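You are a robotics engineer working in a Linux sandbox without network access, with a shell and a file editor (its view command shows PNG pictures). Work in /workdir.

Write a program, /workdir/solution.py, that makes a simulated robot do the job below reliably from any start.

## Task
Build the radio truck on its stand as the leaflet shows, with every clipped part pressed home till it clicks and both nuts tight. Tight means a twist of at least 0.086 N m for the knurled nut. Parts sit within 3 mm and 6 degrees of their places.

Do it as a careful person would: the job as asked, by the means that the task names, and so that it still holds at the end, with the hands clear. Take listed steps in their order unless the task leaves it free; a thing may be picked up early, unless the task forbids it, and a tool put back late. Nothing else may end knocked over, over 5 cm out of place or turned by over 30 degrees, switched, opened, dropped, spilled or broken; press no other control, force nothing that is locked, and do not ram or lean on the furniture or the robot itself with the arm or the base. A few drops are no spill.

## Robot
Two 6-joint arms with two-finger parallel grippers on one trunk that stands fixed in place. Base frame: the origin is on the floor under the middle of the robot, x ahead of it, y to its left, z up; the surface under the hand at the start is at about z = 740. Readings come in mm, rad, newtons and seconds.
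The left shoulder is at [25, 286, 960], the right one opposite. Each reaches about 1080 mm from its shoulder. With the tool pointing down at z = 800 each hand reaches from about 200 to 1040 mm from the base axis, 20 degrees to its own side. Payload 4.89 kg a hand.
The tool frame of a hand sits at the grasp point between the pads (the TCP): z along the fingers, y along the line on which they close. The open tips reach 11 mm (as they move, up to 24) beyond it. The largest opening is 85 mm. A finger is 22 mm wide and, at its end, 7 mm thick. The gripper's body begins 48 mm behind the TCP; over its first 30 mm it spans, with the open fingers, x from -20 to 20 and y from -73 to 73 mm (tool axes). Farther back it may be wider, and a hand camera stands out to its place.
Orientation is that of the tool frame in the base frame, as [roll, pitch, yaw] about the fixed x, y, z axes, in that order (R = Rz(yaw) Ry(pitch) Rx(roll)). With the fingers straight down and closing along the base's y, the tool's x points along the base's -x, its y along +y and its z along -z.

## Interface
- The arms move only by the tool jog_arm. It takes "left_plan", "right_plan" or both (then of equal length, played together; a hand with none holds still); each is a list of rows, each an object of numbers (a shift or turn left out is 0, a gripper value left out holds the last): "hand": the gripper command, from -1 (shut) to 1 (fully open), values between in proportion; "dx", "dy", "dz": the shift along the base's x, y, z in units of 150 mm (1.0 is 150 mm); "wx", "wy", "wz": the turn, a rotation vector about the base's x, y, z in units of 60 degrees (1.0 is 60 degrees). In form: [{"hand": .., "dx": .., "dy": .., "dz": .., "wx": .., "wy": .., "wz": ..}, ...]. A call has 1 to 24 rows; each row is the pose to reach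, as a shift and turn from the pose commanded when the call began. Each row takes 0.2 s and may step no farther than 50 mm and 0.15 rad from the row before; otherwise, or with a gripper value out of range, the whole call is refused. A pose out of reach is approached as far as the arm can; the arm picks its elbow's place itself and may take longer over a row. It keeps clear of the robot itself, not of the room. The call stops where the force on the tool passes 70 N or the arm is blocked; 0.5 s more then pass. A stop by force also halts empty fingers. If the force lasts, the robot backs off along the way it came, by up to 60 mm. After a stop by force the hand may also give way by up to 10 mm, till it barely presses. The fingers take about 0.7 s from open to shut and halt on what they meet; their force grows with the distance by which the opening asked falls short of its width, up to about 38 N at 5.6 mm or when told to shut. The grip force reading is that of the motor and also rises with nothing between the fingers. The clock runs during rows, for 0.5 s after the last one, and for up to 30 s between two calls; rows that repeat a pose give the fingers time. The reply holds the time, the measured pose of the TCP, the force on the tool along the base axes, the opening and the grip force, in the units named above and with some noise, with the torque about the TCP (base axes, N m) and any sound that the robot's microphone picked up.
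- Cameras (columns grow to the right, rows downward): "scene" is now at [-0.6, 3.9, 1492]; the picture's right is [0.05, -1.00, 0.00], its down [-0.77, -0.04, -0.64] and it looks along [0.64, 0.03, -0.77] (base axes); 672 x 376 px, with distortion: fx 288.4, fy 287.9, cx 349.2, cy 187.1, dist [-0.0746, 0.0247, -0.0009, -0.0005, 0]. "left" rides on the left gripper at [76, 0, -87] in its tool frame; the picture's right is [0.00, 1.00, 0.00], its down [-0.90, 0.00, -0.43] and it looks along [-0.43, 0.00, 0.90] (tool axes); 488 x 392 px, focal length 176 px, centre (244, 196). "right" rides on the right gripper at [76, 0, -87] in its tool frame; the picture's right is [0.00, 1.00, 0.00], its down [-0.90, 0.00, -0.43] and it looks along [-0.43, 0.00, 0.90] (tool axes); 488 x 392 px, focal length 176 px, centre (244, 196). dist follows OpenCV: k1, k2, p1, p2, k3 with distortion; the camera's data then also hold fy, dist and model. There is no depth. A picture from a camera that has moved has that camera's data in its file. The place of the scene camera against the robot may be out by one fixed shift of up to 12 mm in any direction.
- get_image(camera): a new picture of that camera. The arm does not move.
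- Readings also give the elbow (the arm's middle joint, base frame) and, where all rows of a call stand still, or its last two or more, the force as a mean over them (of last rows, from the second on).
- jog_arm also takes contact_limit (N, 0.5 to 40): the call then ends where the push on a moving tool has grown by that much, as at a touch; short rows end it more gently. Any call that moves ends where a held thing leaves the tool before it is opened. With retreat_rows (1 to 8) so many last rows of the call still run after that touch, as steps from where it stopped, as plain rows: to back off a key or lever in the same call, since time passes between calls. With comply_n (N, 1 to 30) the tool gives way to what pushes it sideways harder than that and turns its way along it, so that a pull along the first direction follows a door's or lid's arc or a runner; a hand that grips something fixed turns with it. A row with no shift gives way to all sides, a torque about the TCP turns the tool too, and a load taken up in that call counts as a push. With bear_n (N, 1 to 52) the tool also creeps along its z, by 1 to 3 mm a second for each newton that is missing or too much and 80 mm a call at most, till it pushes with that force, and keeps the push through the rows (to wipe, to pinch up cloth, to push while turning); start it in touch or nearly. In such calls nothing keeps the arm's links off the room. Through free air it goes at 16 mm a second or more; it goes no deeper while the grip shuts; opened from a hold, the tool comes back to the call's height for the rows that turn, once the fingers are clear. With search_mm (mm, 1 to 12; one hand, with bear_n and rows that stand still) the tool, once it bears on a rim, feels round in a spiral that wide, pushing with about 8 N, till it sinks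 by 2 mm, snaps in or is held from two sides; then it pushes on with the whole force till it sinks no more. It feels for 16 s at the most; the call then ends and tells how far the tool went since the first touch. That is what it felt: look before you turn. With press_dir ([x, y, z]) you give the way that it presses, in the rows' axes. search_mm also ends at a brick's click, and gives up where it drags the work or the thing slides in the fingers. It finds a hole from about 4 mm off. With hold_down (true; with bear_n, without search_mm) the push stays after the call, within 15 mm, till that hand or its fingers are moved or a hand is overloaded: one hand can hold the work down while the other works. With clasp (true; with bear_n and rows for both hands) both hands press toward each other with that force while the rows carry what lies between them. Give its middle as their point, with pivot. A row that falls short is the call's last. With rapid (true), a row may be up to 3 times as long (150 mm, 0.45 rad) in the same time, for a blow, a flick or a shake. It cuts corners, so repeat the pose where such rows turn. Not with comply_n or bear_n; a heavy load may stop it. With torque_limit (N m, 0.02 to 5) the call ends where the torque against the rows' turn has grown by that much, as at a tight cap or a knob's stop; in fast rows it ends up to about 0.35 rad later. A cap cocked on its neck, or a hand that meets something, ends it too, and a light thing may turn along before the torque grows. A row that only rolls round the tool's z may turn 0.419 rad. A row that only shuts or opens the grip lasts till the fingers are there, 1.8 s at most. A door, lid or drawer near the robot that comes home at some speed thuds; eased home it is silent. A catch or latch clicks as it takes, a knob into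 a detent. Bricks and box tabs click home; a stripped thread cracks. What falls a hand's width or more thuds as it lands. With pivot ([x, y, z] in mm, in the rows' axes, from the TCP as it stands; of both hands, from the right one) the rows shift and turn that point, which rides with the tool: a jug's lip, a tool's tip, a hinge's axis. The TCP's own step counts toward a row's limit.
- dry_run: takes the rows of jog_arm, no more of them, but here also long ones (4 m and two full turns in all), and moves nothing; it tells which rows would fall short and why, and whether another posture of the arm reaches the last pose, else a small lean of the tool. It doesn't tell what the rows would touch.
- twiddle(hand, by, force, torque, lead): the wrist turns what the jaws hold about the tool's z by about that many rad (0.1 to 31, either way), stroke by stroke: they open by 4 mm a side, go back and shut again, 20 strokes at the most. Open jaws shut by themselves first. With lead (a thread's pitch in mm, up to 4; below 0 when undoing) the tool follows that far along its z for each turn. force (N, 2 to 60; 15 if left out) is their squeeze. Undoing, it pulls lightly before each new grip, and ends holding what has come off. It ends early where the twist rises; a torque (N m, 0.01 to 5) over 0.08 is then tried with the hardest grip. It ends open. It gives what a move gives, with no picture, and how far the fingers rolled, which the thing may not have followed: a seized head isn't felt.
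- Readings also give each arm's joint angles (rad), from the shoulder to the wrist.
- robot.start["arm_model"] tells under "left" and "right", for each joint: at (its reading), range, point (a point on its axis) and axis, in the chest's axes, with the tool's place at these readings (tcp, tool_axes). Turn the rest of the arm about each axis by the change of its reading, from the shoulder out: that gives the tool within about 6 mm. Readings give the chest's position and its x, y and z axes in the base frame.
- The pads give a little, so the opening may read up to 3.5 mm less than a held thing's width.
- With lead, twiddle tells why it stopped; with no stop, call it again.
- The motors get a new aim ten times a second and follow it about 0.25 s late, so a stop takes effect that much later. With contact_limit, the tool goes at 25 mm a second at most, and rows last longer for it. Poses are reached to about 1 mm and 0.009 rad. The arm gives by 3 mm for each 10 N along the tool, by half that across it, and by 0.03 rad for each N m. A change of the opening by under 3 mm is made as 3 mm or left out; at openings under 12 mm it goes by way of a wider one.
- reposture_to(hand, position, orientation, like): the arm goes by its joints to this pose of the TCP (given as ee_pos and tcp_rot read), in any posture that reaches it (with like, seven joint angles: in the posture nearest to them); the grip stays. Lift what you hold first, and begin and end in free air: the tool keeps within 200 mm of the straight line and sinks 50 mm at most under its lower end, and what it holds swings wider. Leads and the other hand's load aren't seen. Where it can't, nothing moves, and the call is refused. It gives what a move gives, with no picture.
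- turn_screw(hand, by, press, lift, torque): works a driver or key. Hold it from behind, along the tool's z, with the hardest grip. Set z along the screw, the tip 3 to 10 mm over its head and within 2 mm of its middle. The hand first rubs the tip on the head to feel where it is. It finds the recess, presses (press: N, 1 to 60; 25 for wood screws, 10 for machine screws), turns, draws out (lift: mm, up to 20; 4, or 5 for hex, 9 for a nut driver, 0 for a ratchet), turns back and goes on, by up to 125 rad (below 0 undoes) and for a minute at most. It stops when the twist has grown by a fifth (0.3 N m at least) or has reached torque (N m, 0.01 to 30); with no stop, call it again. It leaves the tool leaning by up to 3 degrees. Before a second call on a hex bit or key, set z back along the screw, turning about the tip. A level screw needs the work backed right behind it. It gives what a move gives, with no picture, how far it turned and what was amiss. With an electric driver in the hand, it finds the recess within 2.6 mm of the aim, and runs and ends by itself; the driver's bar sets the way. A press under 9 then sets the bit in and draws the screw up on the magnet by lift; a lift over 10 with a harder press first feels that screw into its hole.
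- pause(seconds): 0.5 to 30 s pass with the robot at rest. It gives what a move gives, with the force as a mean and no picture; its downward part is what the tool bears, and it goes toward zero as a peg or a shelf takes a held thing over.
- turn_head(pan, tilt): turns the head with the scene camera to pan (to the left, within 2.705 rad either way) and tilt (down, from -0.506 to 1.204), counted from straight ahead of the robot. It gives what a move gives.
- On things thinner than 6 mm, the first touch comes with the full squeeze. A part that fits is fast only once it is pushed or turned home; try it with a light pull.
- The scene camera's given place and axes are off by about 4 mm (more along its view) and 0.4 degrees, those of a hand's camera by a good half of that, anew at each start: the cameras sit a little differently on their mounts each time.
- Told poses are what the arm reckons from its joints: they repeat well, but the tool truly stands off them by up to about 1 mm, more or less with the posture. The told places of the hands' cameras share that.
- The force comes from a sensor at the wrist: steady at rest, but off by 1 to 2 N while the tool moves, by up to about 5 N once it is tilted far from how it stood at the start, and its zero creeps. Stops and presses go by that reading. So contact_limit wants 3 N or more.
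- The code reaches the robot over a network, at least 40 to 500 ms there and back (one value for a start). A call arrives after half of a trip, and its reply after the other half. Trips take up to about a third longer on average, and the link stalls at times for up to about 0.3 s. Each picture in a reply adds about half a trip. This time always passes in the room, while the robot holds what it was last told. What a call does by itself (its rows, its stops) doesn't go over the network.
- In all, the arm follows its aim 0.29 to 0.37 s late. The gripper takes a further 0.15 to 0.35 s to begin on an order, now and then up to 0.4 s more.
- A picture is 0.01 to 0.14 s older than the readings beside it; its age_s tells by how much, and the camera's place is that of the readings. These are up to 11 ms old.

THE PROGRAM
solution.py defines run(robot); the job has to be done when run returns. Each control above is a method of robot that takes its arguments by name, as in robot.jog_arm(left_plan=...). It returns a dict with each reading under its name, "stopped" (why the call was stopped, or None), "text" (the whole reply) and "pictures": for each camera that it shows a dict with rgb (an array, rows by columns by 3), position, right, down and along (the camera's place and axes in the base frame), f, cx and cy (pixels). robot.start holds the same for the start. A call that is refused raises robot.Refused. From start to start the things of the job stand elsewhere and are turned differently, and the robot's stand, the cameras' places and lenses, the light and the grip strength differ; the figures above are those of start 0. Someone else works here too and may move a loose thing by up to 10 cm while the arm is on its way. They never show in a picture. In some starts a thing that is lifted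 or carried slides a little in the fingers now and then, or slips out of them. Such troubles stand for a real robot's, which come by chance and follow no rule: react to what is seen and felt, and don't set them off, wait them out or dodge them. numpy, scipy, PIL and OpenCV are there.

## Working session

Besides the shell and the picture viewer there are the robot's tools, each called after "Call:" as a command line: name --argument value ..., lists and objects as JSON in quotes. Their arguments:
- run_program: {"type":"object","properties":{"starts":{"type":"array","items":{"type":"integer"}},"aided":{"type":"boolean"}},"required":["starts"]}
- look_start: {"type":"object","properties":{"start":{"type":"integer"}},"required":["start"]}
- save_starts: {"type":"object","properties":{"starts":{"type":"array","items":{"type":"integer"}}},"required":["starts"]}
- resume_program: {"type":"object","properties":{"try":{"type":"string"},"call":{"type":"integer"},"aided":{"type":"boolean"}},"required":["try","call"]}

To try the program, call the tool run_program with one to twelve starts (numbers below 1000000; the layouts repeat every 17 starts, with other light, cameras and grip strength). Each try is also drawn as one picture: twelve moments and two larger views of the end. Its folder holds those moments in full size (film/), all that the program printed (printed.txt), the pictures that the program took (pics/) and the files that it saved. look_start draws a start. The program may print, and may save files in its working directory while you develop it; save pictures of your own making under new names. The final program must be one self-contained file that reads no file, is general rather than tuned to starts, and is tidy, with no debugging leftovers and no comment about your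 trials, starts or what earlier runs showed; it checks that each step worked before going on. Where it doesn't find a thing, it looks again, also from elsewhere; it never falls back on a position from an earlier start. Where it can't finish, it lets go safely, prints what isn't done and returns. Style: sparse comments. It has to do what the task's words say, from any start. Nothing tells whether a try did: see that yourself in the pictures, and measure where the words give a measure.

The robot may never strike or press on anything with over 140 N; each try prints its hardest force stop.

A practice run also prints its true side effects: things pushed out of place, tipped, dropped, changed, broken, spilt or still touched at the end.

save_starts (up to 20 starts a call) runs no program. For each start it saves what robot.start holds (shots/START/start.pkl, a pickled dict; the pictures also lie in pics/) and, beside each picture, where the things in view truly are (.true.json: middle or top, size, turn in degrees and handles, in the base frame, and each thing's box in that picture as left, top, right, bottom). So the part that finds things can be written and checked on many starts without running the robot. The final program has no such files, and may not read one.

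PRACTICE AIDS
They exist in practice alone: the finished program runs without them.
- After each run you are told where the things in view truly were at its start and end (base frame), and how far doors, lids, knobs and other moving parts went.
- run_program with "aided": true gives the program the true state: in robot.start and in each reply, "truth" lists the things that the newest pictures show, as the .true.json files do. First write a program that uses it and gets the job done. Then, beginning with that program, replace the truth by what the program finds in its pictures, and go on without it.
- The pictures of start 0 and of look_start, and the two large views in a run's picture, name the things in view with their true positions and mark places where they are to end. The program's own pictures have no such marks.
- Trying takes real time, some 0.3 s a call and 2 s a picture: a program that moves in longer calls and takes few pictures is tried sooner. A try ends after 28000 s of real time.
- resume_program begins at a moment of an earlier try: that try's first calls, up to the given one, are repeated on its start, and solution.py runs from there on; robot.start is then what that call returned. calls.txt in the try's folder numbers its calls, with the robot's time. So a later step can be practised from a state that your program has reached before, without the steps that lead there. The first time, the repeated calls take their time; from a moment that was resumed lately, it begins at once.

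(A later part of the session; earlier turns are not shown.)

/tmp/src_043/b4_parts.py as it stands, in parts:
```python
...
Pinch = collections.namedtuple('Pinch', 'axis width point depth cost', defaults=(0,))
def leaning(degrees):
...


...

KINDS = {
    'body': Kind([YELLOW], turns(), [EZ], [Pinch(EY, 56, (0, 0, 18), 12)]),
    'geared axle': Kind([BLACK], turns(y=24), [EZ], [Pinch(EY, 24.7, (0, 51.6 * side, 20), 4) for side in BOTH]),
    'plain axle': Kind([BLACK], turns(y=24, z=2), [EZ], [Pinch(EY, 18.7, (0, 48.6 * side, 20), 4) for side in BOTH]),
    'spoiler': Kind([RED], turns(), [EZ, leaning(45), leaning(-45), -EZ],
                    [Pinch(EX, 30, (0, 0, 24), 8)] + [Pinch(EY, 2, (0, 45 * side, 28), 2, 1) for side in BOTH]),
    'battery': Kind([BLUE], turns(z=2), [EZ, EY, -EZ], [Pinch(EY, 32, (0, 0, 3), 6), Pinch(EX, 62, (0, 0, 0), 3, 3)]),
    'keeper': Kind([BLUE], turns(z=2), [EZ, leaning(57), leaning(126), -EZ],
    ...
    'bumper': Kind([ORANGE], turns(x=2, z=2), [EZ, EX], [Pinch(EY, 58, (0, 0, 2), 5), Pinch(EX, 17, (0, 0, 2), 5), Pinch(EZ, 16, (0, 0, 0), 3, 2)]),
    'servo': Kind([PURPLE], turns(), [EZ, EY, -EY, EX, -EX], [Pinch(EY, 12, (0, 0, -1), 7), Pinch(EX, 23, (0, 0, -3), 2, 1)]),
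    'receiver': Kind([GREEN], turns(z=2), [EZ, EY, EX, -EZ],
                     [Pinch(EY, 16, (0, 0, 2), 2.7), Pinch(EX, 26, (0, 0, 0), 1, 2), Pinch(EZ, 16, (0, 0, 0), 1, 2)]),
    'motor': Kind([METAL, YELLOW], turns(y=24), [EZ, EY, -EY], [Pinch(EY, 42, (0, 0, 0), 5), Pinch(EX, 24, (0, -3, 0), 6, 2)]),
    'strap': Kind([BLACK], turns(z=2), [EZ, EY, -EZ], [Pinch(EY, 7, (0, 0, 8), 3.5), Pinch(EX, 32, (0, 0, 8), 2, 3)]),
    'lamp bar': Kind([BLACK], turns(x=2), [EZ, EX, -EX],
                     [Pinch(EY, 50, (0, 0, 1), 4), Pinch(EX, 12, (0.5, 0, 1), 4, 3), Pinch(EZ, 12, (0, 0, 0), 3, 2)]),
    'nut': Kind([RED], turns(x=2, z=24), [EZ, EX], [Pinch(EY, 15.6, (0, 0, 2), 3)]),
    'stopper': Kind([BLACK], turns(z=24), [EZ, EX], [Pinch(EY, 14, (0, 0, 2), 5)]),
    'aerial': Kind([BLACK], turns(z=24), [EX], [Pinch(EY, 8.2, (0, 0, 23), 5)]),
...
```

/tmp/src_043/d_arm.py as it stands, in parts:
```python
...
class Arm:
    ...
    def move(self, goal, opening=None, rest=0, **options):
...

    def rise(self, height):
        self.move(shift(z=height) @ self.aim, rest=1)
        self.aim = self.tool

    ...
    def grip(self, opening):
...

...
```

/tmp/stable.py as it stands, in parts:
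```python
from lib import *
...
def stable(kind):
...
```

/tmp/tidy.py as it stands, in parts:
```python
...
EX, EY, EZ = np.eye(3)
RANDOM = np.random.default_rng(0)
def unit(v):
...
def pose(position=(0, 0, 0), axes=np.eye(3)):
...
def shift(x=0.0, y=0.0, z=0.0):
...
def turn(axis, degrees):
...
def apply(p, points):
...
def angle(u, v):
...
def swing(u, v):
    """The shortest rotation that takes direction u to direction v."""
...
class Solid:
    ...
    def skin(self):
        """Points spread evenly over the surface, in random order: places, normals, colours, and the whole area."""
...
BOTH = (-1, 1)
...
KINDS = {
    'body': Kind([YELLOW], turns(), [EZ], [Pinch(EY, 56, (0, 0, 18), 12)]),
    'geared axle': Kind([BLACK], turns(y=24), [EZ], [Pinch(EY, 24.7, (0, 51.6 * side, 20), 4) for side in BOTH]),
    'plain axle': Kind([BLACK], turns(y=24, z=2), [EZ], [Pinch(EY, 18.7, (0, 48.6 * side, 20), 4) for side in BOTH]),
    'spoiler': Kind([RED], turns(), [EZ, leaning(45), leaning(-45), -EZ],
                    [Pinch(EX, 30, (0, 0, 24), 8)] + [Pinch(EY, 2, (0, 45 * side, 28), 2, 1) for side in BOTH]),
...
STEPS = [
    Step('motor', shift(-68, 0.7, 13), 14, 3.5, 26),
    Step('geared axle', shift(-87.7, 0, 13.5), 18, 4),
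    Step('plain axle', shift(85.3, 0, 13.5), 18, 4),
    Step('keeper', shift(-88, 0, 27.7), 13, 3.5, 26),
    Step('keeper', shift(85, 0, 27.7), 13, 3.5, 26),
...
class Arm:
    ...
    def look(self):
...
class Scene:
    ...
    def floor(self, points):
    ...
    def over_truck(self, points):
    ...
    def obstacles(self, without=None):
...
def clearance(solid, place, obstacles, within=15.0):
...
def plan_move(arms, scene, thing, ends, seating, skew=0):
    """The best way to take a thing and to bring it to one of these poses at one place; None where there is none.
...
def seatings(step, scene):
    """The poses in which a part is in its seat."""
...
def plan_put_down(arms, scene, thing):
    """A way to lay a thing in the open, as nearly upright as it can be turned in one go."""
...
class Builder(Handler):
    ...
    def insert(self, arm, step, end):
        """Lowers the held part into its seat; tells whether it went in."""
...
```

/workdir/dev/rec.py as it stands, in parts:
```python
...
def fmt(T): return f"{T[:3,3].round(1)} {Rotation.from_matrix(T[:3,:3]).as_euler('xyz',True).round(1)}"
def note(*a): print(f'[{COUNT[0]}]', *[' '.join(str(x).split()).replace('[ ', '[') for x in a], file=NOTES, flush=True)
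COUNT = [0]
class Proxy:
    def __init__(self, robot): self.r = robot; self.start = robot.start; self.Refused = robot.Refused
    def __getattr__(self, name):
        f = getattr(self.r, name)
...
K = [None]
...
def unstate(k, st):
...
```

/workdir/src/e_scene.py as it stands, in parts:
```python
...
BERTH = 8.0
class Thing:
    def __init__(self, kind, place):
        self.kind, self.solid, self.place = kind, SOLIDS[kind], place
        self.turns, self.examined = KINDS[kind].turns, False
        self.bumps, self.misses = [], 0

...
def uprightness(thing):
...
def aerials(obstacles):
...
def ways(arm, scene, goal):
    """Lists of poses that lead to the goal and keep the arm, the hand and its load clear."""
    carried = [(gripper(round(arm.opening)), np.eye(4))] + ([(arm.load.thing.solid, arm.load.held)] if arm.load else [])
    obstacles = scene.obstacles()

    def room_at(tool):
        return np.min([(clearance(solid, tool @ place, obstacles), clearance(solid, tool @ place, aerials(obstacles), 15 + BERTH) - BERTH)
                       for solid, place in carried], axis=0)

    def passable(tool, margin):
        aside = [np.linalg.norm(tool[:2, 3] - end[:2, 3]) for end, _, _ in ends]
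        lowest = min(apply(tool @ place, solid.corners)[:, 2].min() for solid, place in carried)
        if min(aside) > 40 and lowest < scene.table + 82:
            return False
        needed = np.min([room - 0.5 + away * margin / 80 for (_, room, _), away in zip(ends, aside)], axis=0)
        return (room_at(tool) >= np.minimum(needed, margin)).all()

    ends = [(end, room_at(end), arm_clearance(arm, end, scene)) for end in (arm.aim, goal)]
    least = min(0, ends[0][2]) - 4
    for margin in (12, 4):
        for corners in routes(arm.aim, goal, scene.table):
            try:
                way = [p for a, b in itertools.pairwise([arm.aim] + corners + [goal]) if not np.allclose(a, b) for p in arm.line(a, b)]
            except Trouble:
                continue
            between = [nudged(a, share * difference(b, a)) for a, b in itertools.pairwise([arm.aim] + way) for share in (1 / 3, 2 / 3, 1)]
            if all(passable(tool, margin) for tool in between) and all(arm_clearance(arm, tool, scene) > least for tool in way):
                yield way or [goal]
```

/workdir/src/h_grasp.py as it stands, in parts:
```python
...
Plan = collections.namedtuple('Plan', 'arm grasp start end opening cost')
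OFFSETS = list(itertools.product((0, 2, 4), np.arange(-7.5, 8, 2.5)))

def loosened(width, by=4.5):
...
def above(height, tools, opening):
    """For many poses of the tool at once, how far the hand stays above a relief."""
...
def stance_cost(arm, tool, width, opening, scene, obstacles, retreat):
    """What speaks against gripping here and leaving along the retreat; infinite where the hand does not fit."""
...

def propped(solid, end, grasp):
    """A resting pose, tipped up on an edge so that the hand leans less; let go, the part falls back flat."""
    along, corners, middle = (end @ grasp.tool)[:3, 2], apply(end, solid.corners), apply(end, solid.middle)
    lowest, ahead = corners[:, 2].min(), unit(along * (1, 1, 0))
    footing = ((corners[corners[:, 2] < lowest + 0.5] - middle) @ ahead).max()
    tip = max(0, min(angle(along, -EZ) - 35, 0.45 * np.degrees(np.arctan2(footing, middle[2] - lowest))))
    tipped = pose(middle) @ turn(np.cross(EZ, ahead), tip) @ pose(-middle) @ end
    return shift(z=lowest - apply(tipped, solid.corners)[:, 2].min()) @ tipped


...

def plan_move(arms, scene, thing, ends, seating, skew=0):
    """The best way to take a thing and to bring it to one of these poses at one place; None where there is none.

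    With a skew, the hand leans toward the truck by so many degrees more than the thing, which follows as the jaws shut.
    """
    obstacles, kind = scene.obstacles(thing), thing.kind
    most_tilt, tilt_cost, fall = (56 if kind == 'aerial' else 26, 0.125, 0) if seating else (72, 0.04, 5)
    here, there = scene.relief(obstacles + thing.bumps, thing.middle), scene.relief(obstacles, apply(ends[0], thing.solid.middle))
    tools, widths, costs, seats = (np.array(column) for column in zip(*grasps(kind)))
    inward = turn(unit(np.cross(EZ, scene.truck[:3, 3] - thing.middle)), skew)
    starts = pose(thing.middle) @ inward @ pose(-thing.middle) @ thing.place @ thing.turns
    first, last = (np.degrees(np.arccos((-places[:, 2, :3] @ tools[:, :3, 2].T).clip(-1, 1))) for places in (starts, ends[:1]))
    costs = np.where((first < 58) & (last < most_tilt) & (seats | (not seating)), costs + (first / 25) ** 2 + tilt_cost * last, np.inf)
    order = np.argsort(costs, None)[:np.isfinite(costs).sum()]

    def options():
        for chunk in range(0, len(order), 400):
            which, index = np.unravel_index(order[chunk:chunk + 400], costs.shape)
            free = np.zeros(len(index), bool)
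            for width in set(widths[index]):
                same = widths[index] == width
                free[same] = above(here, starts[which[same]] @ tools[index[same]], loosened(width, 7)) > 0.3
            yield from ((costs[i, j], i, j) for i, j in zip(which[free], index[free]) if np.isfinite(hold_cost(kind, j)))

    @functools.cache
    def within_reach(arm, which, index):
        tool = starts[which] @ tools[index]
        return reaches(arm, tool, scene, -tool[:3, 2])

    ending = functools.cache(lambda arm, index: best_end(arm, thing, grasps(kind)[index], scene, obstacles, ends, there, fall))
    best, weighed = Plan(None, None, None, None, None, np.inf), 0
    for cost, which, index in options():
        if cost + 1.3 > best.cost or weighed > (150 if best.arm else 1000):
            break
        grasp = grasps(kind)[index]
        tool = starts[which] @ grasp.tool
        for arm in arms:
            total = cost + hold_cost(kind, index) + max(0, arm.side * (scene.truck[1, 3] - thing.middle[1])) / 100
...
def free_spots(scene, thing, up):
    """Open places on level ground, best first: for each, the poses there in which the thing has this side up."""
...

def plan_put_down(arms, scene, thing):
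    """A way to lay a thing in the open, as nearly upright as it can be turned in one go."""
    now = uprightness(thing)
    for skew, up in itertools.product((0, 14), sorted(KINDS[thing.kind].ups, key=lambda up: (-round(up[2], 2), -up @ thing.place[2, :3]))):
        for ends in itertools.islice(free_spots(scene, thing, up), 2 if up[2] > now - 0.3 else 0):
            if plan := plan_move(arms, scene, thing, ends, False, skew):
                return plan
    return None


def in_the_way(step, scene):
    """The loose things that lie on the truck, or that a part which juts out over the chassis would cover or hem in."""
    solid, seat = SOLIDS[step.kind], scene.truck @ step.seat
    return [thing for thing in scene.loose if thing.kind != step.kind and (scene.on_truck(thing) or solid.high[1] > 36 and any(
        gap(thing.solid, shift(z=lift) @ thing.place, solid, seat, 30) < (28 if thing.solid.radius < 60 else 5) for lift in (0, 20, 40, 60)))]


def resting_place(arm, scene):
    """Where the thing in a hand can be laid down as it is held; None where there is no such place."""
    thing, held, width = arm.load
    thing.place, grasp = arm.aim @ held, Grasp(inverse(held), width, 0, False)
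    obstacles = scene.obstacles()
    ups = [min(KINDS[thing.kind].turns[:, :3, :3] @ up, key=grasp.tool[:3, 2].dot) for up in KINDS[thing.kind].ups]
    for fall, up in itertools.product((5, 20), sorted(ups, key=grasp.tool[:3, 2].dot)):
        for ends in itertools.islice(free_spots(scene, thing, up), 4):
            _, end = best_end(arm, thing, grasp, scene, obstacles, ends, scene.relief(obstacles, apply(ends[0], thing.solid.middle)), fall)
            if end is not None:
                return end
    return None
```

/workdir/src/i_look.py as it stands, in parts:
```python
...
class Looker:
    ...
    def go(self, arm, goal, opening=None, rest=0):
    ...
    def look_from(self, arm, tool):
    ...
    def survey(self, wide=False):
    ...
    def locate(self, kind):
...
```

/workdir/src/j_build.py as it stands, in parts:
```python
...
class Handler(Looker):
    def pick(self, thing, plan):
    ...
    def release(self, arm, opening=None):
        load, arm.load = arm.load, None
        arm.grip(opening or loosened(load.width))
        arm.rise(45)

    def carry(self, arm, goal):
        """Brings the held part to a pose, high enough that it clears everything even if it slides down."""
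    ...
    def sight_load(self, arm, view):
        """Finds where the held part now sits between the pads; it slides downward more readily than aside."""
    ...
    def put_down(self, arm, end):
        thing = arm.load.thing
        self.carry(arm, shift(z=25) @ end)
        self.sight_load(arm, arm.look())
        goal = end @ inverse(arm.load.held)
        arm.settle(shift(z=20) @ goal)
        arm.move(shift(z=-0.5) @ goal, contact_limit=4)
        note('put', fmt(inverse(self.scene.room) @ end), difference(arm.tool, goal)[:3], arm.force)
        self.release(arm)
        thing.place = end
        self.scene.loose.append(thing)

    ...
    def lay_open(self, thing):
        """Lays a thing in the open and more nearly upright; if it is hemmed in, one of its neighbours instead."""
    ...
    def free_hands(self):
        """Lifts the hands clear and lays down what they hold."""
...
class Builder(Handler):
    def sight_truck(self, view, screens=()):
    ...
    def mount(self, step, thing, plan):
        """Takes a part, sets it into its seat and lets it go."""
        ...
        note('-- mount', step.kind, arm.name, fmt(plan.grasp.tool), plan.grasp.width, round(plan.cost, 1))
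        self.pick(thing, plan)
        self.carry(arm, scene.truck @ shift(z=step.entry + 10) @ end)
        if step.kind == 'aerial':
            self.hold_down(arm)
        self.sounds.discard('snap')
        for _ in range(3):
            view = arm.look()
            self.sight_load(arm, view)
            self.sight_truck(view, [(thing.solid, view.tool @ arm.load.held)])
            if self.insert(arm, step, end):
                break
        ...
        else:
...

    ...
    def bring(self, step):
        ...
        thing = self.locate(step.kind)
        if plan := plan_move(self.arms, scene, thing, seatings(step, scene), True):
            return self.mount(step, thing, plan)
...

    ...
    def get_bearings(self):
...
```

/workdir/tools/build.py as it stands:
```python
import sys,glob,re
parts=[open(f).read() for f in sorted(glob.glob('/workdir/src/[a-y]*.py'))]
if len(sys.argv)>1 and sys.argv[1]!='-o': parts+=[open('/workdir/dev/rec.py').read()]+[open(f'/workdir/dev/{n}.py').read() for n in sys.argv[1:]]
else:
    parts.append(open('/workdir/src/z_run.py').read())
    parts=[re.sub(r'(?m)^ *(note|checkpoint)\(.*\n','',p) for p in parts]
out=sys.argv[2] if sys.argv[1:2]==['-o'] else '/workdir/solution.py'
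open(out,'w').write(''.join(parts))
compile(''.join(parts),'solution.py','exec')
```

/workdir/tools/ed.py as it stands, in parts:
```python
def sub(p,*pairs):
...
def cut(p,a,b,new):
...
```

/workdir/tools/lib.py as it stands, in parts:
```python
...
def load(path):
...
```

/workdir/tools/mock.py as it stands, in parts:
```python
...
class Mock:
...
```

```bash
cd /workdir; cat > /tmp/fall.py <<'E'
import sys; sys.path.insert(0,'/tmp')
from stable import *
def world(run,step):
    st=load(f'/workdir/runs/{run}/cp_{step}.pkl'); r=Mock(0); r.start=st['start']; k=Builder(r); unstate(k,st); return k
def job(a):
    kind,up,seed=a; rng=np.random.default_rng(seed)
    si=[i for i,s in enumerate(STEPS) if s.kind==kind][-1]; step=STEPS[si]
    k=world(f'044_start{200+rng.integers(12)}',si); sc=k.scene; t=[t for t in sc.loose if t.kind==kind][0]; t.examined=True; t.turns=KINDS[kind].turns
    while True:
        xy=rng.uniform((-450,-270),(430,160)); T=sc.room@shift(*xy)@turn(EZ,rng.uniform(0,360))@pose(axes=swing(up,EZ))@pose(-t.solid.middle)
        C=apply(T,t.solid.corners); f=sc.floor(C)
        if np.ptp(f)>1: continue
        t.place=shift(z=f[0]-C[:,2].min())@T
        if not sc.over_truck(t.middle) and clearance(t.solid,shift(z=2)@t.place,sc.obstacles(t))>1: break
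    out=f'{kind} {up.round(1)} seed {seed} at {xy.round()} x{sc.truck[0,3]:.0f}:'; t0=time.time(); ok=False
    for i in range(7):
        if plan_move(k.arms,sc,t,seatings(step,sc),True): ok=True; break
        p=plan_put_down(k.arms,sc,t)
        if not p: break
        S=stables[kind]; e=p.end; ups=[tt[:3,:3]@u for u,_ in S for tt in KINDS[kind].turns]; u=max(ups,key=lambda u:u@e[2,:3])
        m=apply(e,t.solid.middle); e=pose(m)@pose(axes=swing(e[:3,:3]@u,EZ))@pose(-m)@e
        t.place=shift(z=sc.floor(m)-apply(e,t.solid.corners)[:,2].min())@e; out+=f' >{angle(t.place[:3,2],EZ):.0f}(c{p.cost:.0f})'
    return (kind,tuple(up.round(1).tolist())),ok,out+f' {time.time()-t0:.0f}s'
stables={k:stable(k) for k in KINDS}
if __name__=='__main__':
    import multiprocessing as mp
    N=int(sys.argv[1]); jobs=[(k,u,s+100*j) for k in (sys.argv[2:] or KINDS) for j,(u,a) in enumerate(stables[k]) if a>6.5 for s in range(N)]
    res=collections.defaultdict(list)
    with mp.Pool(2) as p:
        for key,ok,out in p.imap(job,jobs):
            res[key].append((ok,out))
            if len(res[key])==N: print(key,sum(o for o,_ in res[key]),'/',N,'|',' ; '.join(o.split('seed')[1] for ok,o in sorted(res[key])[:3 if not all(o for o,_ in res[key]) else 1]),flush=True)
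E
nohup tools/py /tmp/fall.py 4 > /tmp/fall.txt 2>&1 &
sleep 560; cut -c1-260 /tmp/fall.txt
```

```text
('body', (0.2, -0.0, -1.0)) 0 / 4 |  0 at [-213. -252.] x584: 1s ;  1 at [ 386. -208.] x633: 1s ;  2 at [-189. -266.] x584: 0s
('body', (-0.0, 1.0, 0.0)) 0 / 4 |  100 at [351.  26.] x733: 1s ;  101 at [ -43. -230.] x634: 0s ;  102 at [ 25. 127.] x633: 1s
('body', (0.0, 0.9, -0.3)) 0 / 4 |  200 at [ 134. -257.] x733: 1s ;  201 at [  14. -268.] x634: 0s ;  202 at [-412. -270.] x633: 0s
('body', (-0.0, -0.0, 1.0)) 4 / 4 |  400 at [-125. -249.] x733: 0s
('body', (-0.0, -0.9, -0.3)) 0 / 4 |  600 at [-231. -237.] x634: 1s ;  601 at [-295. -262.] x634: 0s ;  602 at [331.  84.] x633: 1s
('body', (-0.0, -1.0, 0.0)) 0 / 4 |  700 at [-170. -231.] x633: 1s ;  701 at [279. -35.] x733: 1s ;  702 at [ 239. -209.] x634: 1s
('body', (-0.3, -0.0, -1.0)) 0 / 4 |  800 at [ -36. -256.] x733: 1s ;  801 at [-220. -239.] x633: 1s ;  802 at [ -90. -228.] x583: 0s
('geared axle', (1.0, -0.0, -0.0)) 4 / 4 |  0 at [-213. -252.] x583: 1s
('geared axle', (0.0, 1.0, 0.0)) 0 / 4 |  100 at [351.  26.] x733: 1s ;  101 at [-134.   67.] x633: 1s ;  102 at [153. -71.] x633: 1s
('geared axle', (-0.0, -1.0, -0.0)) 0 / 4 |  200 at [ 134. -257.] x733: 0s ;  201 at [ 28. 112.] x633: 1s ;  202 at [ 286. -179.] x633: 1s
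('plain axle', (1.0, -0.0, -0.0)) 4 / 4 |  0 at [-213. -252.] x583: 1s
('plain axle', (-0.0, 1.0, -0.0)) 0 / 4 |  100 at [351.  26.] x733: 1s ;  101 at [-401. -162.] x633: 1s ;  102 at [153. -71.] x633: 1s
('spoiler', (1.0, 0.0, 0.0)) 4 / 4 |  0 at [-213. -252.] x583: >0(c12) 1s
('spoiler', (0.8, -0.0, 0.5)) 3 / 4 |  102 at [66. 84.] x634: 3s ;  100 at [-107. -213.] x734: >0(c8) 1s ;  101 at [-130.  148.] x634: >0(c9) 2s
('spoiler', (-0.0, 0.0, 1.0)) 4 / 4 |  200 at [ 134. -257.] x733: 0s
('spoiler', (0.0, 0.0, -1.0)) 0 / 4 |  300 at [  43. -107.] x733: >180(c4) >180(c3) >180(c3) >180(c3) >180(c3) >180(c3) >180(c3) 17s ;  301 at [328.  45.] x634: >180(c3) >180(c3) >180(c3) >180(c3) >180(c3) >180(c3) >180(c3) 14s ;  302 at [-282. -164.] x734: >1
('spoiler', (-0.8, -0.0, 0.5)) 4 / 4 |  400 at [-156. -203.] x734: >0(c7) 1s
('spoiler', (-1.0, 0.0, -0.0)) 4 / 4 |  500 at [302.   8.] x683: >0(c12) 1s
('battery', (1.0, 0.0, 0.0)) 4 / 4 |  0 at [-213. -252.] x583: >0(c7) 1s
('battery', (-0.0, 1.0, -0.0)) 3 / 4 |  102 at [153. -71.] x633: 1s ;  100 at [407. -14.] x733: >0(c8) 1s ;  101 at [-134.   67.] x633: >0(c8) 1s
('battery', (0.0, 0.0, 1.0)) 4 / 4 |  200 at [ 134. -257.] x733: 0s
('battery', (-0.0, 0.0, -1.0)) 4 / 4 |  300 at [162. -48.] x733: >90(c9) >0(c9) 3s
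('keeper', (0.8, -0.0, 0.5)) 4 / 4 |  0 at [-213. -252.] x583: 0s
('keeper', (0.8, -0.0, -0.6)) 4 / 4 |  100 at [407. -14.] x734: >57(c7) >0(c7) 6s
('keeper', (0.0, -0.0, 1.0)) 4 / 4 |  200 at [ 134. -257.] x733: 0s
('keeper', (0.0, 0.0, -1.0)) 4 / 4 |  300 at [  43. -107.] x733: >57(c14) >0(c7) 5s
('bumper', (1.0, -0.0, -0.0)) 4 / 4 |  0 at [-213. -252.] x583: >1(c7) 4s
('bumper', (0.0, -0.0, 1.0)) 4 / 4 |  100 at [407. -14.] x733: 1s
('servo', (1.0, 0.0, 0.0)) 4 / 4 |  0 at [-213. -252.] x583: >0(c8) 3s
('servo', (-0.0, 1.0, -0.0)) 3 / 4 |  102 at [66. 84.] x633: 3s ;  100 at [407. -14.] x733: >0(c9) 3s ;  101 at [-134.   67.] x634: >0(c9) 3s
('servo', (0.0, 0.0, 1.0)) 4 / 4 |  200 at [ 134. -257.] x733: 3s
('servo', (-0.0, -1.0, 0.0)) 4 / 4 |  400 at [ 88. 150.] x733: >0(c9) 6s
('servo', (-1.0, 0.0, 0.0)) 4 / 4 |  500 at [-38.  83.] x683: >0(c7) 5s
('receiver', (1.0, 0.0, 0.0)) 4 / 4 |  0 at [-213. -252.] x583: >0(c7) 4s
('receiver', (-0.0, 1.0, -0.0)) 4 / 4 |  100 at [  75. -146.] x733: >0(c9) 6s
('receiver', (0.0, 0.0, 1.0)) 4 / 4 |  200 at [ 134. -257.] x733: 3s
('receiver', (-0.0, -0.0, -1.0)) 3 / 4 |  302 at [171. 159.] x733: >90(c7) >90(c2) >90(c2) >90(c2) >90(c1) >90(c2) >90(c1) 16s ;  300 at [  43. -107.] x733: >90(c7) >90(c1) >90(c1) >0(c5) 11s ;  301 at [328.  45.] x633: >90(c8) >0(c8) 9s
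('motor', (1.0, 0.0, -0.0)) 4 / 4 |  0 at [-213. -252.] x583: 3s
('motor', (-0.0, 1.0, -0.0)) 4 / 4 |  100 at [  75. -146.] x733: >0(c7) 4s
('motor', (0.0, -1.0, -0.0)) 4 / 4 |  200 at [ 134. -257.] x733: >0(c7) 4s
('strap', (0.0, 0.9, -0.3)) 0 / 4 |  0 at [-213. -252.] x583: >109(c17) >109(c17) >109(c15) >109(c15) >109(c15) >109(c15) >109(c15) 5s ;  1 at [ 386. -208.] x633: >109(c20) >109(c16) >109(c20) >109(c16) >109(c17) >109(c16) >109(c20) 4s ;  2 at [  45. -205.] x5
('strap', (0.0, 0.0, 1.0)) 4 / 4 |  100 at [407. -14.] x733: 0s
('strap', (0.0, 0.0, -1.0)) 0 / 4 |  200 at [ 134. -257.] x733: 1s ;  201 at [152. -47.] x633: 2s ;  202 at [-186.  -81.] x633: 2s
('lamp bar', (1.0, 0.0, 0.0)) 4 / 4 |  0 at [-213. -252.] x584: >3(c11) 6s
('lamp bar', (0.0, -0.0, 1.0)) 4 / 4 |  100 at [407. -14.] x734: 0s
('lamp bar', (-0.0, 1.0, -0.0)) 4 / 4 |  200 at [ 134. -257.] x733: >3(c8) 1s
('lamp bar', (-1.0, 0.0, 0.0)) 4 / 4 |  300 at [  43. -107.] x733: >3(c9) 8s
('nut', (1.0, -0.0, -0.0)) 4 / 4 |  0 at [-213. -252.] x584: >2(c7) 5s
('nut', (0.0, 0.0, 1.0)) 4 / 4 |  100 at [  75. -146.] x733: 1s
('stopper', (1.0, 0.0, 0.0)) 4 / 4 |  0 at [-213. -252.] x584: >2(c11) 5s
('stopper', (0.2, -0.0, -1.0)) 3 / 4 |  102 at [66. 84.] x633: 5s ;  100 at [  75. -146.] x733: >90(c9) >2(c9) 13s ;  101 at [-134.   67.] x633: >90(c11) >2(c9) 8s
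('stopper', (0.0, -0.0, 1.0)) 4 / 4 |  200 at [ 134. -257.] x733: 2s
('aerial', (1.0, -0.0, -0.0)) 4 / 4 |  0 at [-213. -252.] x584: >91(c4) 2s
```

```bash
cd /workdir; cp -r src /tmp/src_044; tools/py - <<'E'
from ed import *
sub('src/b4_parts.py',
("""[Pinch(EY, 56, (0, 0, 18), 12)]),""","""[Pinch(EY, 56, (0, 0, 18), 12), Pinch(EY, 76, (0, 0, -14), 2, 3)] +
                 [Pinch(EZ, 24.5, (-50, 30 * side, -12.2), 6, 3) for side in BOTH]),"""),
("""[EZ], [Pinch(EY, 24.7, (0, 51.6 * side, 20), 4) for side in BOTH]),""","""[EZ], wheel_pinches(64)),"""),
("""[EZ], [Pinch(EY, 18.7, (0, 48.6 * side, 20), 4) for side in BOTH]),""","""[EZ], wheel_pinches(58)),"""),
("""KINDS = {""","""def wheel_pinches(outer):
    return [pinch for side in BOTH for pinch in (Pinch(EY, outer - 39.3, (0, side * (outer + 39.3) / 2, 20), 4), Pinch(EX, 59, (0, side * (outer - 9), 0), 6, 3))]


KINDS = {"""),
("leaning(45), leaning(-45)","leaning(52), leaning(-52)"),
("[Pinch(EX, 30, (0, 0, 24), 8)] + [","[Pinch(EX, 30, (0, 0, 24), 8), Pinch(EY, 46, (0, 0, 10), 5, 1)] + ["),
("Pinch(EX, 62, (0, 0, 0), 3, 3)]","Pinch(EX, 62, (0, 0, 0), 3, 3), Pinch(EZ, 18, (0, 0, 0), 3, 3)]"),
("""[EZ, EY, -EY, EX, -EX], [Pinch(EY, 12, (0, 0, -1), 7), Pinch(EX, 23, (0, 0, -3), 2, 1)]""","""[EZ, EY, -EY, EX, -EX],
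                  [Pinch(EY, 12, (0, 0, -1), 7), Pinch(EX, 23, (0, 0, -3), 2, 1), Pinch(EZ, 29.7, (0, 0, 0), 3, 4)]"""),
("""[EZ, EY, -EZ], [Pinch(EY, 7, (0, 0, 8), 3.5), Pinch(EX, 32, (0, 0, 8), 2, 3)]""","""[EZ, unit(EY - 0.35 * EZ), -EZ],
                  [Pinch(EY, 7, (0, 0, 8), 3.5), Pinch(EX, 32, (0, 0, 8), 2, 3), Pinch(EY, 14, (30, 0, 1.5), 5, 3), Pinch(EZ, 13, (0, 0, 6.5), 2, 3)]"""),
("[Pinch(EY, 15.6, (0, 0, 2), 3)]","[Pinch(EY, 15.6, (0, 0, 2), 3), Pinch(EZ, 12.6, (0, 0, 0), 3, 4)]"),
("[Pinch(EY, 14, (0, 0, 2), 5)]","[Pinch(EY, 14, (0, 0, 2), 5), Pinch(EZ, 13.4, (0, 0, 0), 3, 4)]"))
cut('src/h_grasp.py','def propped(','def plan_move(','''def way_out(tool):
    """Straight up, unless one finger is under the part."""
    return -tool[:3, 2] if abs(tool[2, 1]) > 0.3 else EZ


def propped(solid, end, grasp, manner):
    """A resting pose, tipped up on an edge so that the hand leans less, and that tip as a share of what would overturn the part."""
    along, corners, centre = (end @ grasp.tool)[:3, 2], apply(end, solid.corners), apply(end, solid.skin[0].mean(0))
    lowest, ahead, lean = corners[:, 2].min(), unit(along * (1, 1, 0)), angle(along, -EZ)
    footing = ((corners[corners[:, 2] < lowest + 0.5] - centre) @ ahead).max()
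    overturn = max(1, np.degrees(np.arctan2(footing, centre[2] - lowest)))
    tip = max(0, min(lean - 35, 0.6 * overturn - 6), (lean - 55) * (manner is TUMBLE))
    tipped = pose(centre) @ turn(np.cross(EZ, ahead), tip) @ pose(-centre) @ end
    return shift(z=lowest - apply(tipped, solid.corners)[:, 2].min()) @ tipped, tip / overturn


def best_end(arm, thing, grasp, scene, obstacles, ends, height, manner):
    """The cheapest of some end poses, and its cost."""
    risk, opening = 0, loosened(grasp.width)
    if manner.fall:
        ends, (risk, *_) = zip(*(propped(thing.solid, end, grasp, manner) for end in ends))
    tools = np.array(ends) @ grasp.tool
    room = above(height, tools, opening)
    lifts = (1 - room).clip(0, manner.fall)
    costs = [(stance_cost(arm, shift(z=lift) @ tool, grasp.width, opening, scene, obstacles, way_out(tool)) + 0.4 * lift + RANDOM.uniform(0, manner.fall / 5),
              shift(z=lift) @ end) for end, tool, lift, free in zip(ends, tools, lifts, room + lifts > 0) if free and tool[2, 2] < -0.55]
    cost, end = min([(np.inf, None)] + costs, key=lambda entry: entry[0])
    return cost + 8 * np.clip(risk - 0.6, 0, 1), end


''')
sub('src/h_grasp.py',
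("""OFFSETS = list(""","""# How a part is let go: the most that the hand may lean against it at rest, the cost of each degree, and how far (mm) it may fall.
Manner = collections.namedtuple('Manner', 'most_lean lean_cost fall')
SEAT, SEAT_ASLANT, LAY, DROP, TUMBLE = Manner(26, 0.125, 0), Manner(56, 0.125, 0), Manner(72, 0.04, 5), Manner(72, 0.04, 20), Manner(170, 0.15, 20)
OFFSETS = list("""),
("def plan_move(arms, scene, thing, ends, seating, skew=0):","def plan_move(arms, scene, thing, ends, manner, skew=0):"),
("""    most_tilt, tilt_cost, fall = (56 if kind == 'aerial' else 26, 0.125, 0) if seating else (72, 0.04, 5)
""",""),
("(last < most_tilt) & (seats | (not seating)), costs + (first / 25) ** 2 + tilt_cost * last","(last < manner.most_lean) & (seats | (manner.fall > 0)), costs + (first / 25) ** 2 + manner.lean_cost * last"),
("ends, there, fall))","ends, there, manner))"),
("for fall, up in itertools.product((5, 20), sorted","for manner, up in itertools.product((LAY, DROP), sorted"),
("apply(ends[0], thing.solid.middle)), fall)","apply(ends[0], thing.solid.middle)), manner)"))
cut('src/h_grasp.py','def plan_put_down(','def in_the_way(','''def plan_put_down(arms, scene, thing):
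    """A way to lay a thing in the open, as nearly upright as it can be turned in one go.

    Where laying it down gets it no further, it is turned as far as the hand can lean and left to tip over.
    """
    now = uprightness(thing)
    ups = sorted((up for up in KINDS[thing.kind].ups if up[2] > now - 0.3), key=lambda up: (-round(up[2], 2), -up @ thing.place[2, :3]))
    tries = [(up, LAY) for up in ups]
    if now < 0.9 and thing.kind != 'aerial':
        tries.insert(sum(up[2] > now + 0.2 for up in ups) if thing.moves % 3 == 2 else len(tries), (EZ, TUMBLE))
    for skew, (up, manner) in itertools.product((0, 14), tries):
        for ends in itertools.islice(free_spots(scene, thing, up), 2):
            if plan := plan_move(arms, scene, thing, ends, manner, skew):
                return plan
    return None


''')
sub('src/e_scene.py',("self.bumps, self.misses = [], 0","self.bumps, self.misses, self.moves = [], 0, 0"),
("""        return np.min([(clearance(solid, tool @ place, obstacles), clearance(solid, tool @ place, aerials(obstacles), 15 + BERTH) - BERTH)
                       for solid, place in carried], axis=0)
""","""        return np.min([(clearance(solid, tool @ place, obstacles), clearance(solid, tool @ place, aerials(obstacles), 15 + BERTH))
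                       for solid, place in carried], axis=0)
"""),("for margin in (12, 4):","for margin in np.array([(12, 12 + BERTH), (4, 4 + BERTH), (4, 4)]):"))
sub('src/j_build.py',("plan_move(self.arms, scene, thing, seatings(step, scene), True)","plan_move(self.arms, scene, thing, seatings(step, scene), SEAT_ASLANT if step.kind == 'aerial' else SEAT)"),
("""        arm.grip(opening or loosened(load.width))
        arm.rise(45)
""","""        arm.grip(opening or loosened(load.width))
        arm.rise(45, way_out(arm.aim))
"""),("        thing.place = end\n","        thing.place, thing.moves = end, thing.moves + 1\n"))
sub('src/d_arm.py',("""    def rise(self, height):
        self.move(shift(z=height) @ self.aim, rest=1)""","""    def rise(self, height, direction=EZ):
        self.move(pose(height * direction) @ self.aim, rest=1)"""))
E
sed -i "s/seatings(step,sc),True)/seatings(step,sc),SEAT_ASLANT if step.kind=='aerial' else SEAT)/" /tmp/plan.py /tmp/fall.py
sed -i "s/out+=f' >{angle(t.place\[:3,2\],EZ):.0f}(c{p.cost:.0f})'/t.moves+=1; out+=f' >{angle(p.end[:3,2],EZ):.0f}:{angle(t.place[:3,2],EZ):.0f}(w{p.grasp.width:.0f} c{p.cost:.0f})'/" /tmp/fall.py
timeout 570 tools/py /tmp/fall.py 3 strap spoiler body "geared axle" "plain axle" | cut -c1-330
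```

```text
('strap', (0.0, 0.9, -0.3)) 3 / 3 |  0 at [-213. -252.] x583: >109:109(w13 c13) >109:109(w13 c11) >35:2(w13 c26) 10s
('strap', (0.0, 0.0, 1.0)) 3 / 3 |  100 at [407. -14.] x733: 0s
('strap', (0.0, 0.0, -1.0)) 3 / 3 |  200 at [ 134. -257.] x733: >139:109(w14 c9) >109:109(w13 c24) >35:2(w13 c27) 12s
('spoiler', (1.0, 0.0, 0.0)) 3 / 3 |  0 at [-213. -252.] x583: >0:0(w2 c12) 2s
('spoiler', (0.8, -0.0, 0.5)) 3 / 3 |  100 at [-107. -213.] x734: >0:0(w2 c8) 1s
('spoiler', (-0.0, 0.0, 1.0)) 3 / 3 |  200 at [ 134. -257.] x733: 1s
('spoiler', (0.0, 0.0, -1.0)) 3 / 3 |  300 at [  43. -107.] x733: >180:180(w46 c3) >180:180(w46 c3) >87:90(w46 c35) >52:57(w46 c7) >0:0(w2 c8) 25s
('spoiler', (-0.8, -0.0, 0.5)) 3 / 3 |  400 at [-156. -203.] x734: >0:0(w2 c8) 1s
('spoiler', (-1.0, 0.0, -0.0)) 3 / 3 |  500 at [302.   8.] x683: >3:0(w2 c11) 1s
('body', (0.2, -0.0, -1.0)) 3 / 3 |  0 at [-213. -252.] x584: >80:0(w76 c33) 7s
('body', (-0.0, 1.0, 0.0)) 3 / 3 |  100 at [351.  26.] x733: >41:0(w24 c20) 4s
('body', (0.0, 0.9, -0.3)) 3 / 3 |  200 at [ 134. -257.] x733: >35:0(w24 c19) 1s
('body', (-0.0, -0.0, 1.0)) 3 / 3 |  400 at [-125. -249.] x733: 0s
('body', (-0.0, -0.9, -0.3)) 3 / 3 |  600 at [-231. -237.] x634: >36:0(w24 c19) 1s
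('body', (-0.0, -1.0, 0.0)) 3 / 3 |  700 at [-170. -231.] x633: >39:0(w24 c20) 3s
('body', (-0.3, -0.0, -1.0)) 3 / 3 |  800 at [ -36. -256.] x733: >72:0(w76 c29) 5s
('geared axle', (1.0, -0.0, -0.0)) 3 / 3 |  0 at [-213. -252.] x583: 1s
('geared axle', (0.0, 1.0, 0.0)) 3 / 3 |  100 at [351.  26.] x733: >33:0(w59 c8) 2s
('geared axle', (-0.0, -1.0, -0.0)) 3 / 3 |  200 at [ 134. -257.] x733: >32:0(w59 c8) 2s
('plain axle', (1.0, -0.0, -0.0)) 3 / 3 |  0 at [-213. -252.] x583: 1s
('plain axle', (-0.0, 1.0, -0.0)) 3 / 3 |  100 at [351.  26.] x733: >31:0(w59 c8) 2s
```

```bash
cd /workdir; tools/py - <<'E'
from ed import *
sub('src/h_grasp.py',("min(lean - 35, 0.6 * overturn - 6)","min(lean - 35, 0.6 * overturn - 6, 350 / max(footing, 1))"))
sub('src/j_build.py',("""        self.pick(thing, plan)
        self.carry(arm, scene.truck @ shift(z=step.entry + 10) @ end)
""","""        hides_truck = step.kind == 'body'
        if hides_truck:
            self.sight_truck(self.look_from(arm, shift(z=step.entry + 10) @ plan.end @ plan.grasp.tool))
        self.pick(thing, plan)
        self.carry(arm, scene.truck @ shift(z=step.entry + 10) @ end)
"""),("""        for _ in range(3):
            view = arm.look()
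            self.sight_load(arm, view)
            self.sight_truck(view, [(thing.solid, view.tool @ arm.load.held)])
""","""        for attempt in range(3):
            view = arm.look()
            self.sight_load(arm, view)
            if attempt or not hides_truck:
                self.sight_truck(view, [(thing.solid, view.tool @ arm.load.held)])
"""))
E
cat > dev/mess.py <<'E'
def mess(k, kind, up):
    sc = k.scene
    for i in range(5):
        try:
            t = k.locate(kind)
            now = (t.place @ t.turns)[:, 2, :3] @ up
            note('== mess', kind, now.max().round(2))
            if now.max() > 0.9: return
            for ends in itertools.islice(free_spots(sc, t, up), 3):
                if plan := plan_move(k.arms, sc, t, ends, TUMBLE): break
            else:
                k.lay_open(t); continue
            note('-- lay open', kind, plan.arm.name, fmt(plan.grasp.tool), plan.grasp.width, round(plan.cost, 1))
            k.pick(t, plan); k.put_down(plan.arm, plan.end)
        except Trouble as e:
            note('!! TROUBLE', e); k.free_hands()
            if sc.stale: k.survey()
def run(robot):
    k = K[0] = Builder(Proxy(robot))
    try:
        k.get_bearings(); odd = int(k.scene.truck[1, 3] // 50) % 2
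        for kind, up in (('strap', -EZ if odd else unit(EY - .35 * EZ)), ('spoiler', -EZ), ('plain axle', EY), ('body', EY if odd else -EZ)):
            mess(k, kind, up)
    except Exception: note('!! END', traceback.format_exc()[-900:])
    for t in k.scene.loose: t.moves = 0
    go(k)
E
tools/py tools/build.py mess; (timeout 560 tools/py /tmp/plan.py 2>&1 | cut -c1-400)
```

```text
0: clr-keeper[0>0 c2] clr-nut[0>0 c3] clr-stopper[0>0 c2] trn-lamp bar[90>18 c10]
1: clr-receiver[0>0 c1] clr-stopper[0>0 c2] clr-stopper[0>0 c4] clr-strap[0>0 c2] trn-keeper[17>0 c6] trn-servo[90>8 c9]
2: clr-strap[0>0 c2] keeper:c8,t27/22 trn-receiver[90>90 c5] trn-receiver[90>27 c5] trn-servo[90>8 c10] trn-servo[8>0 c3] trn-bumper[90>22 c7]
3: clr-nut[0>0 c2] clr-stopper[0>0 c4] trn-servo[90>8 c13] (bumper 19s) bumper:c15,t23/23
4: clr-receiver[0>0 c2] clr-strap[0>0 c3] clr-stopper[0>0 c2] clr-lamp bar[0>0 c2] trn-servo[90>90 c3] trn-servo[90>8 c9]
5: clr-nut[0>0 c2] clr-stopper[0>0 c2] trn-servo[90>90 c3] trn-servo[90>8 c9] aerial:c8,t23/22 spoiler:c8,t39/7
6: clr-servo[90>8 c10] clr-stopper[0>0 c4] clr-strap[0>0 c2] clr-lamp bar[0>0 c4] trn-keeper[180>137 c6] trn-keeper[137>68 c8] trn-keeper[68>2 c8] (bumper 39s) trn-bumper[0>0 c2]
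7: clr-strap[0>0 c2] clr-bumper[0>0 c1] trn-receiver[90>21 c9] trn-receiver[21>0 c4] trn-servo[90>8 c9] trn-spoiler[55>0 c7]
8: clr-strap[0>0 c1] clr-bumper[0>0 c1] trn-keeper[56>2 c7] trn-servo[90>17 c14] battery:c9,t0/0
9: motor:c8,t0/0 clr-bumper[0>0 c1] clr-lamp bar[0>0 c6] trn-receiver[0>0 c2] trn-servo[90>8 c13]
10: trn-motor[90>17 c7] clr-strap[0>0 c3] trn-servo[90>8 c9] trn-bumper[1>0 c10] (bumper 11s) trn-bumper[1>0 c4] bumper:c11,t0/0
11: trn-motor[0>0 c3] clr-strap[0>0 c2] trn-servo[90>90 c5] trn-servo[90>8 c9] trn-bumper[0>0 c9] (bumper 13s) bumper:c9,t0/0
12: clr-nut[0>0 c3] clr-nut[0>0 c2] clr-stopper[0>0 c2] trn-receiver[0>0 c6] trn-servo[131>108 c9] trn-servo[108>8 c11] stopper:c10,t15/15
13: motor:c10,t7/7 clr-strap[0>0 c2] clr-stopper[0>0 c2] clr-stopper[0>0 c2] clr-lamp bar[0>0 c5] trn-receiver[0>0 c4] trn-servo[90>8 c9]
14: clr-bumper[0>0 c2] clr-strap[0>0 c6] trn-servo[68>8 c12] trn-battery[0>0 c4] trn-stopper[90>3 c17]
15: clr-strap[0>0 c2] clr-spoiler[0>0 c2] trn-servo[90>8 c9] trn-battery[3>0 c7] trn-bumper[17>0 c4] clr-lamp bar[0>0 c7] clr-stopper[0>0 c6]
16: (motor 9s) trn-motor[0>0 c4] clr-keeper[14>0 c2] clr-receiver[0>0 c2] trn-keeper[55>57 c4 11s] trn-keeper[57>2 c7] trn-servo[90>8 c9]
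```

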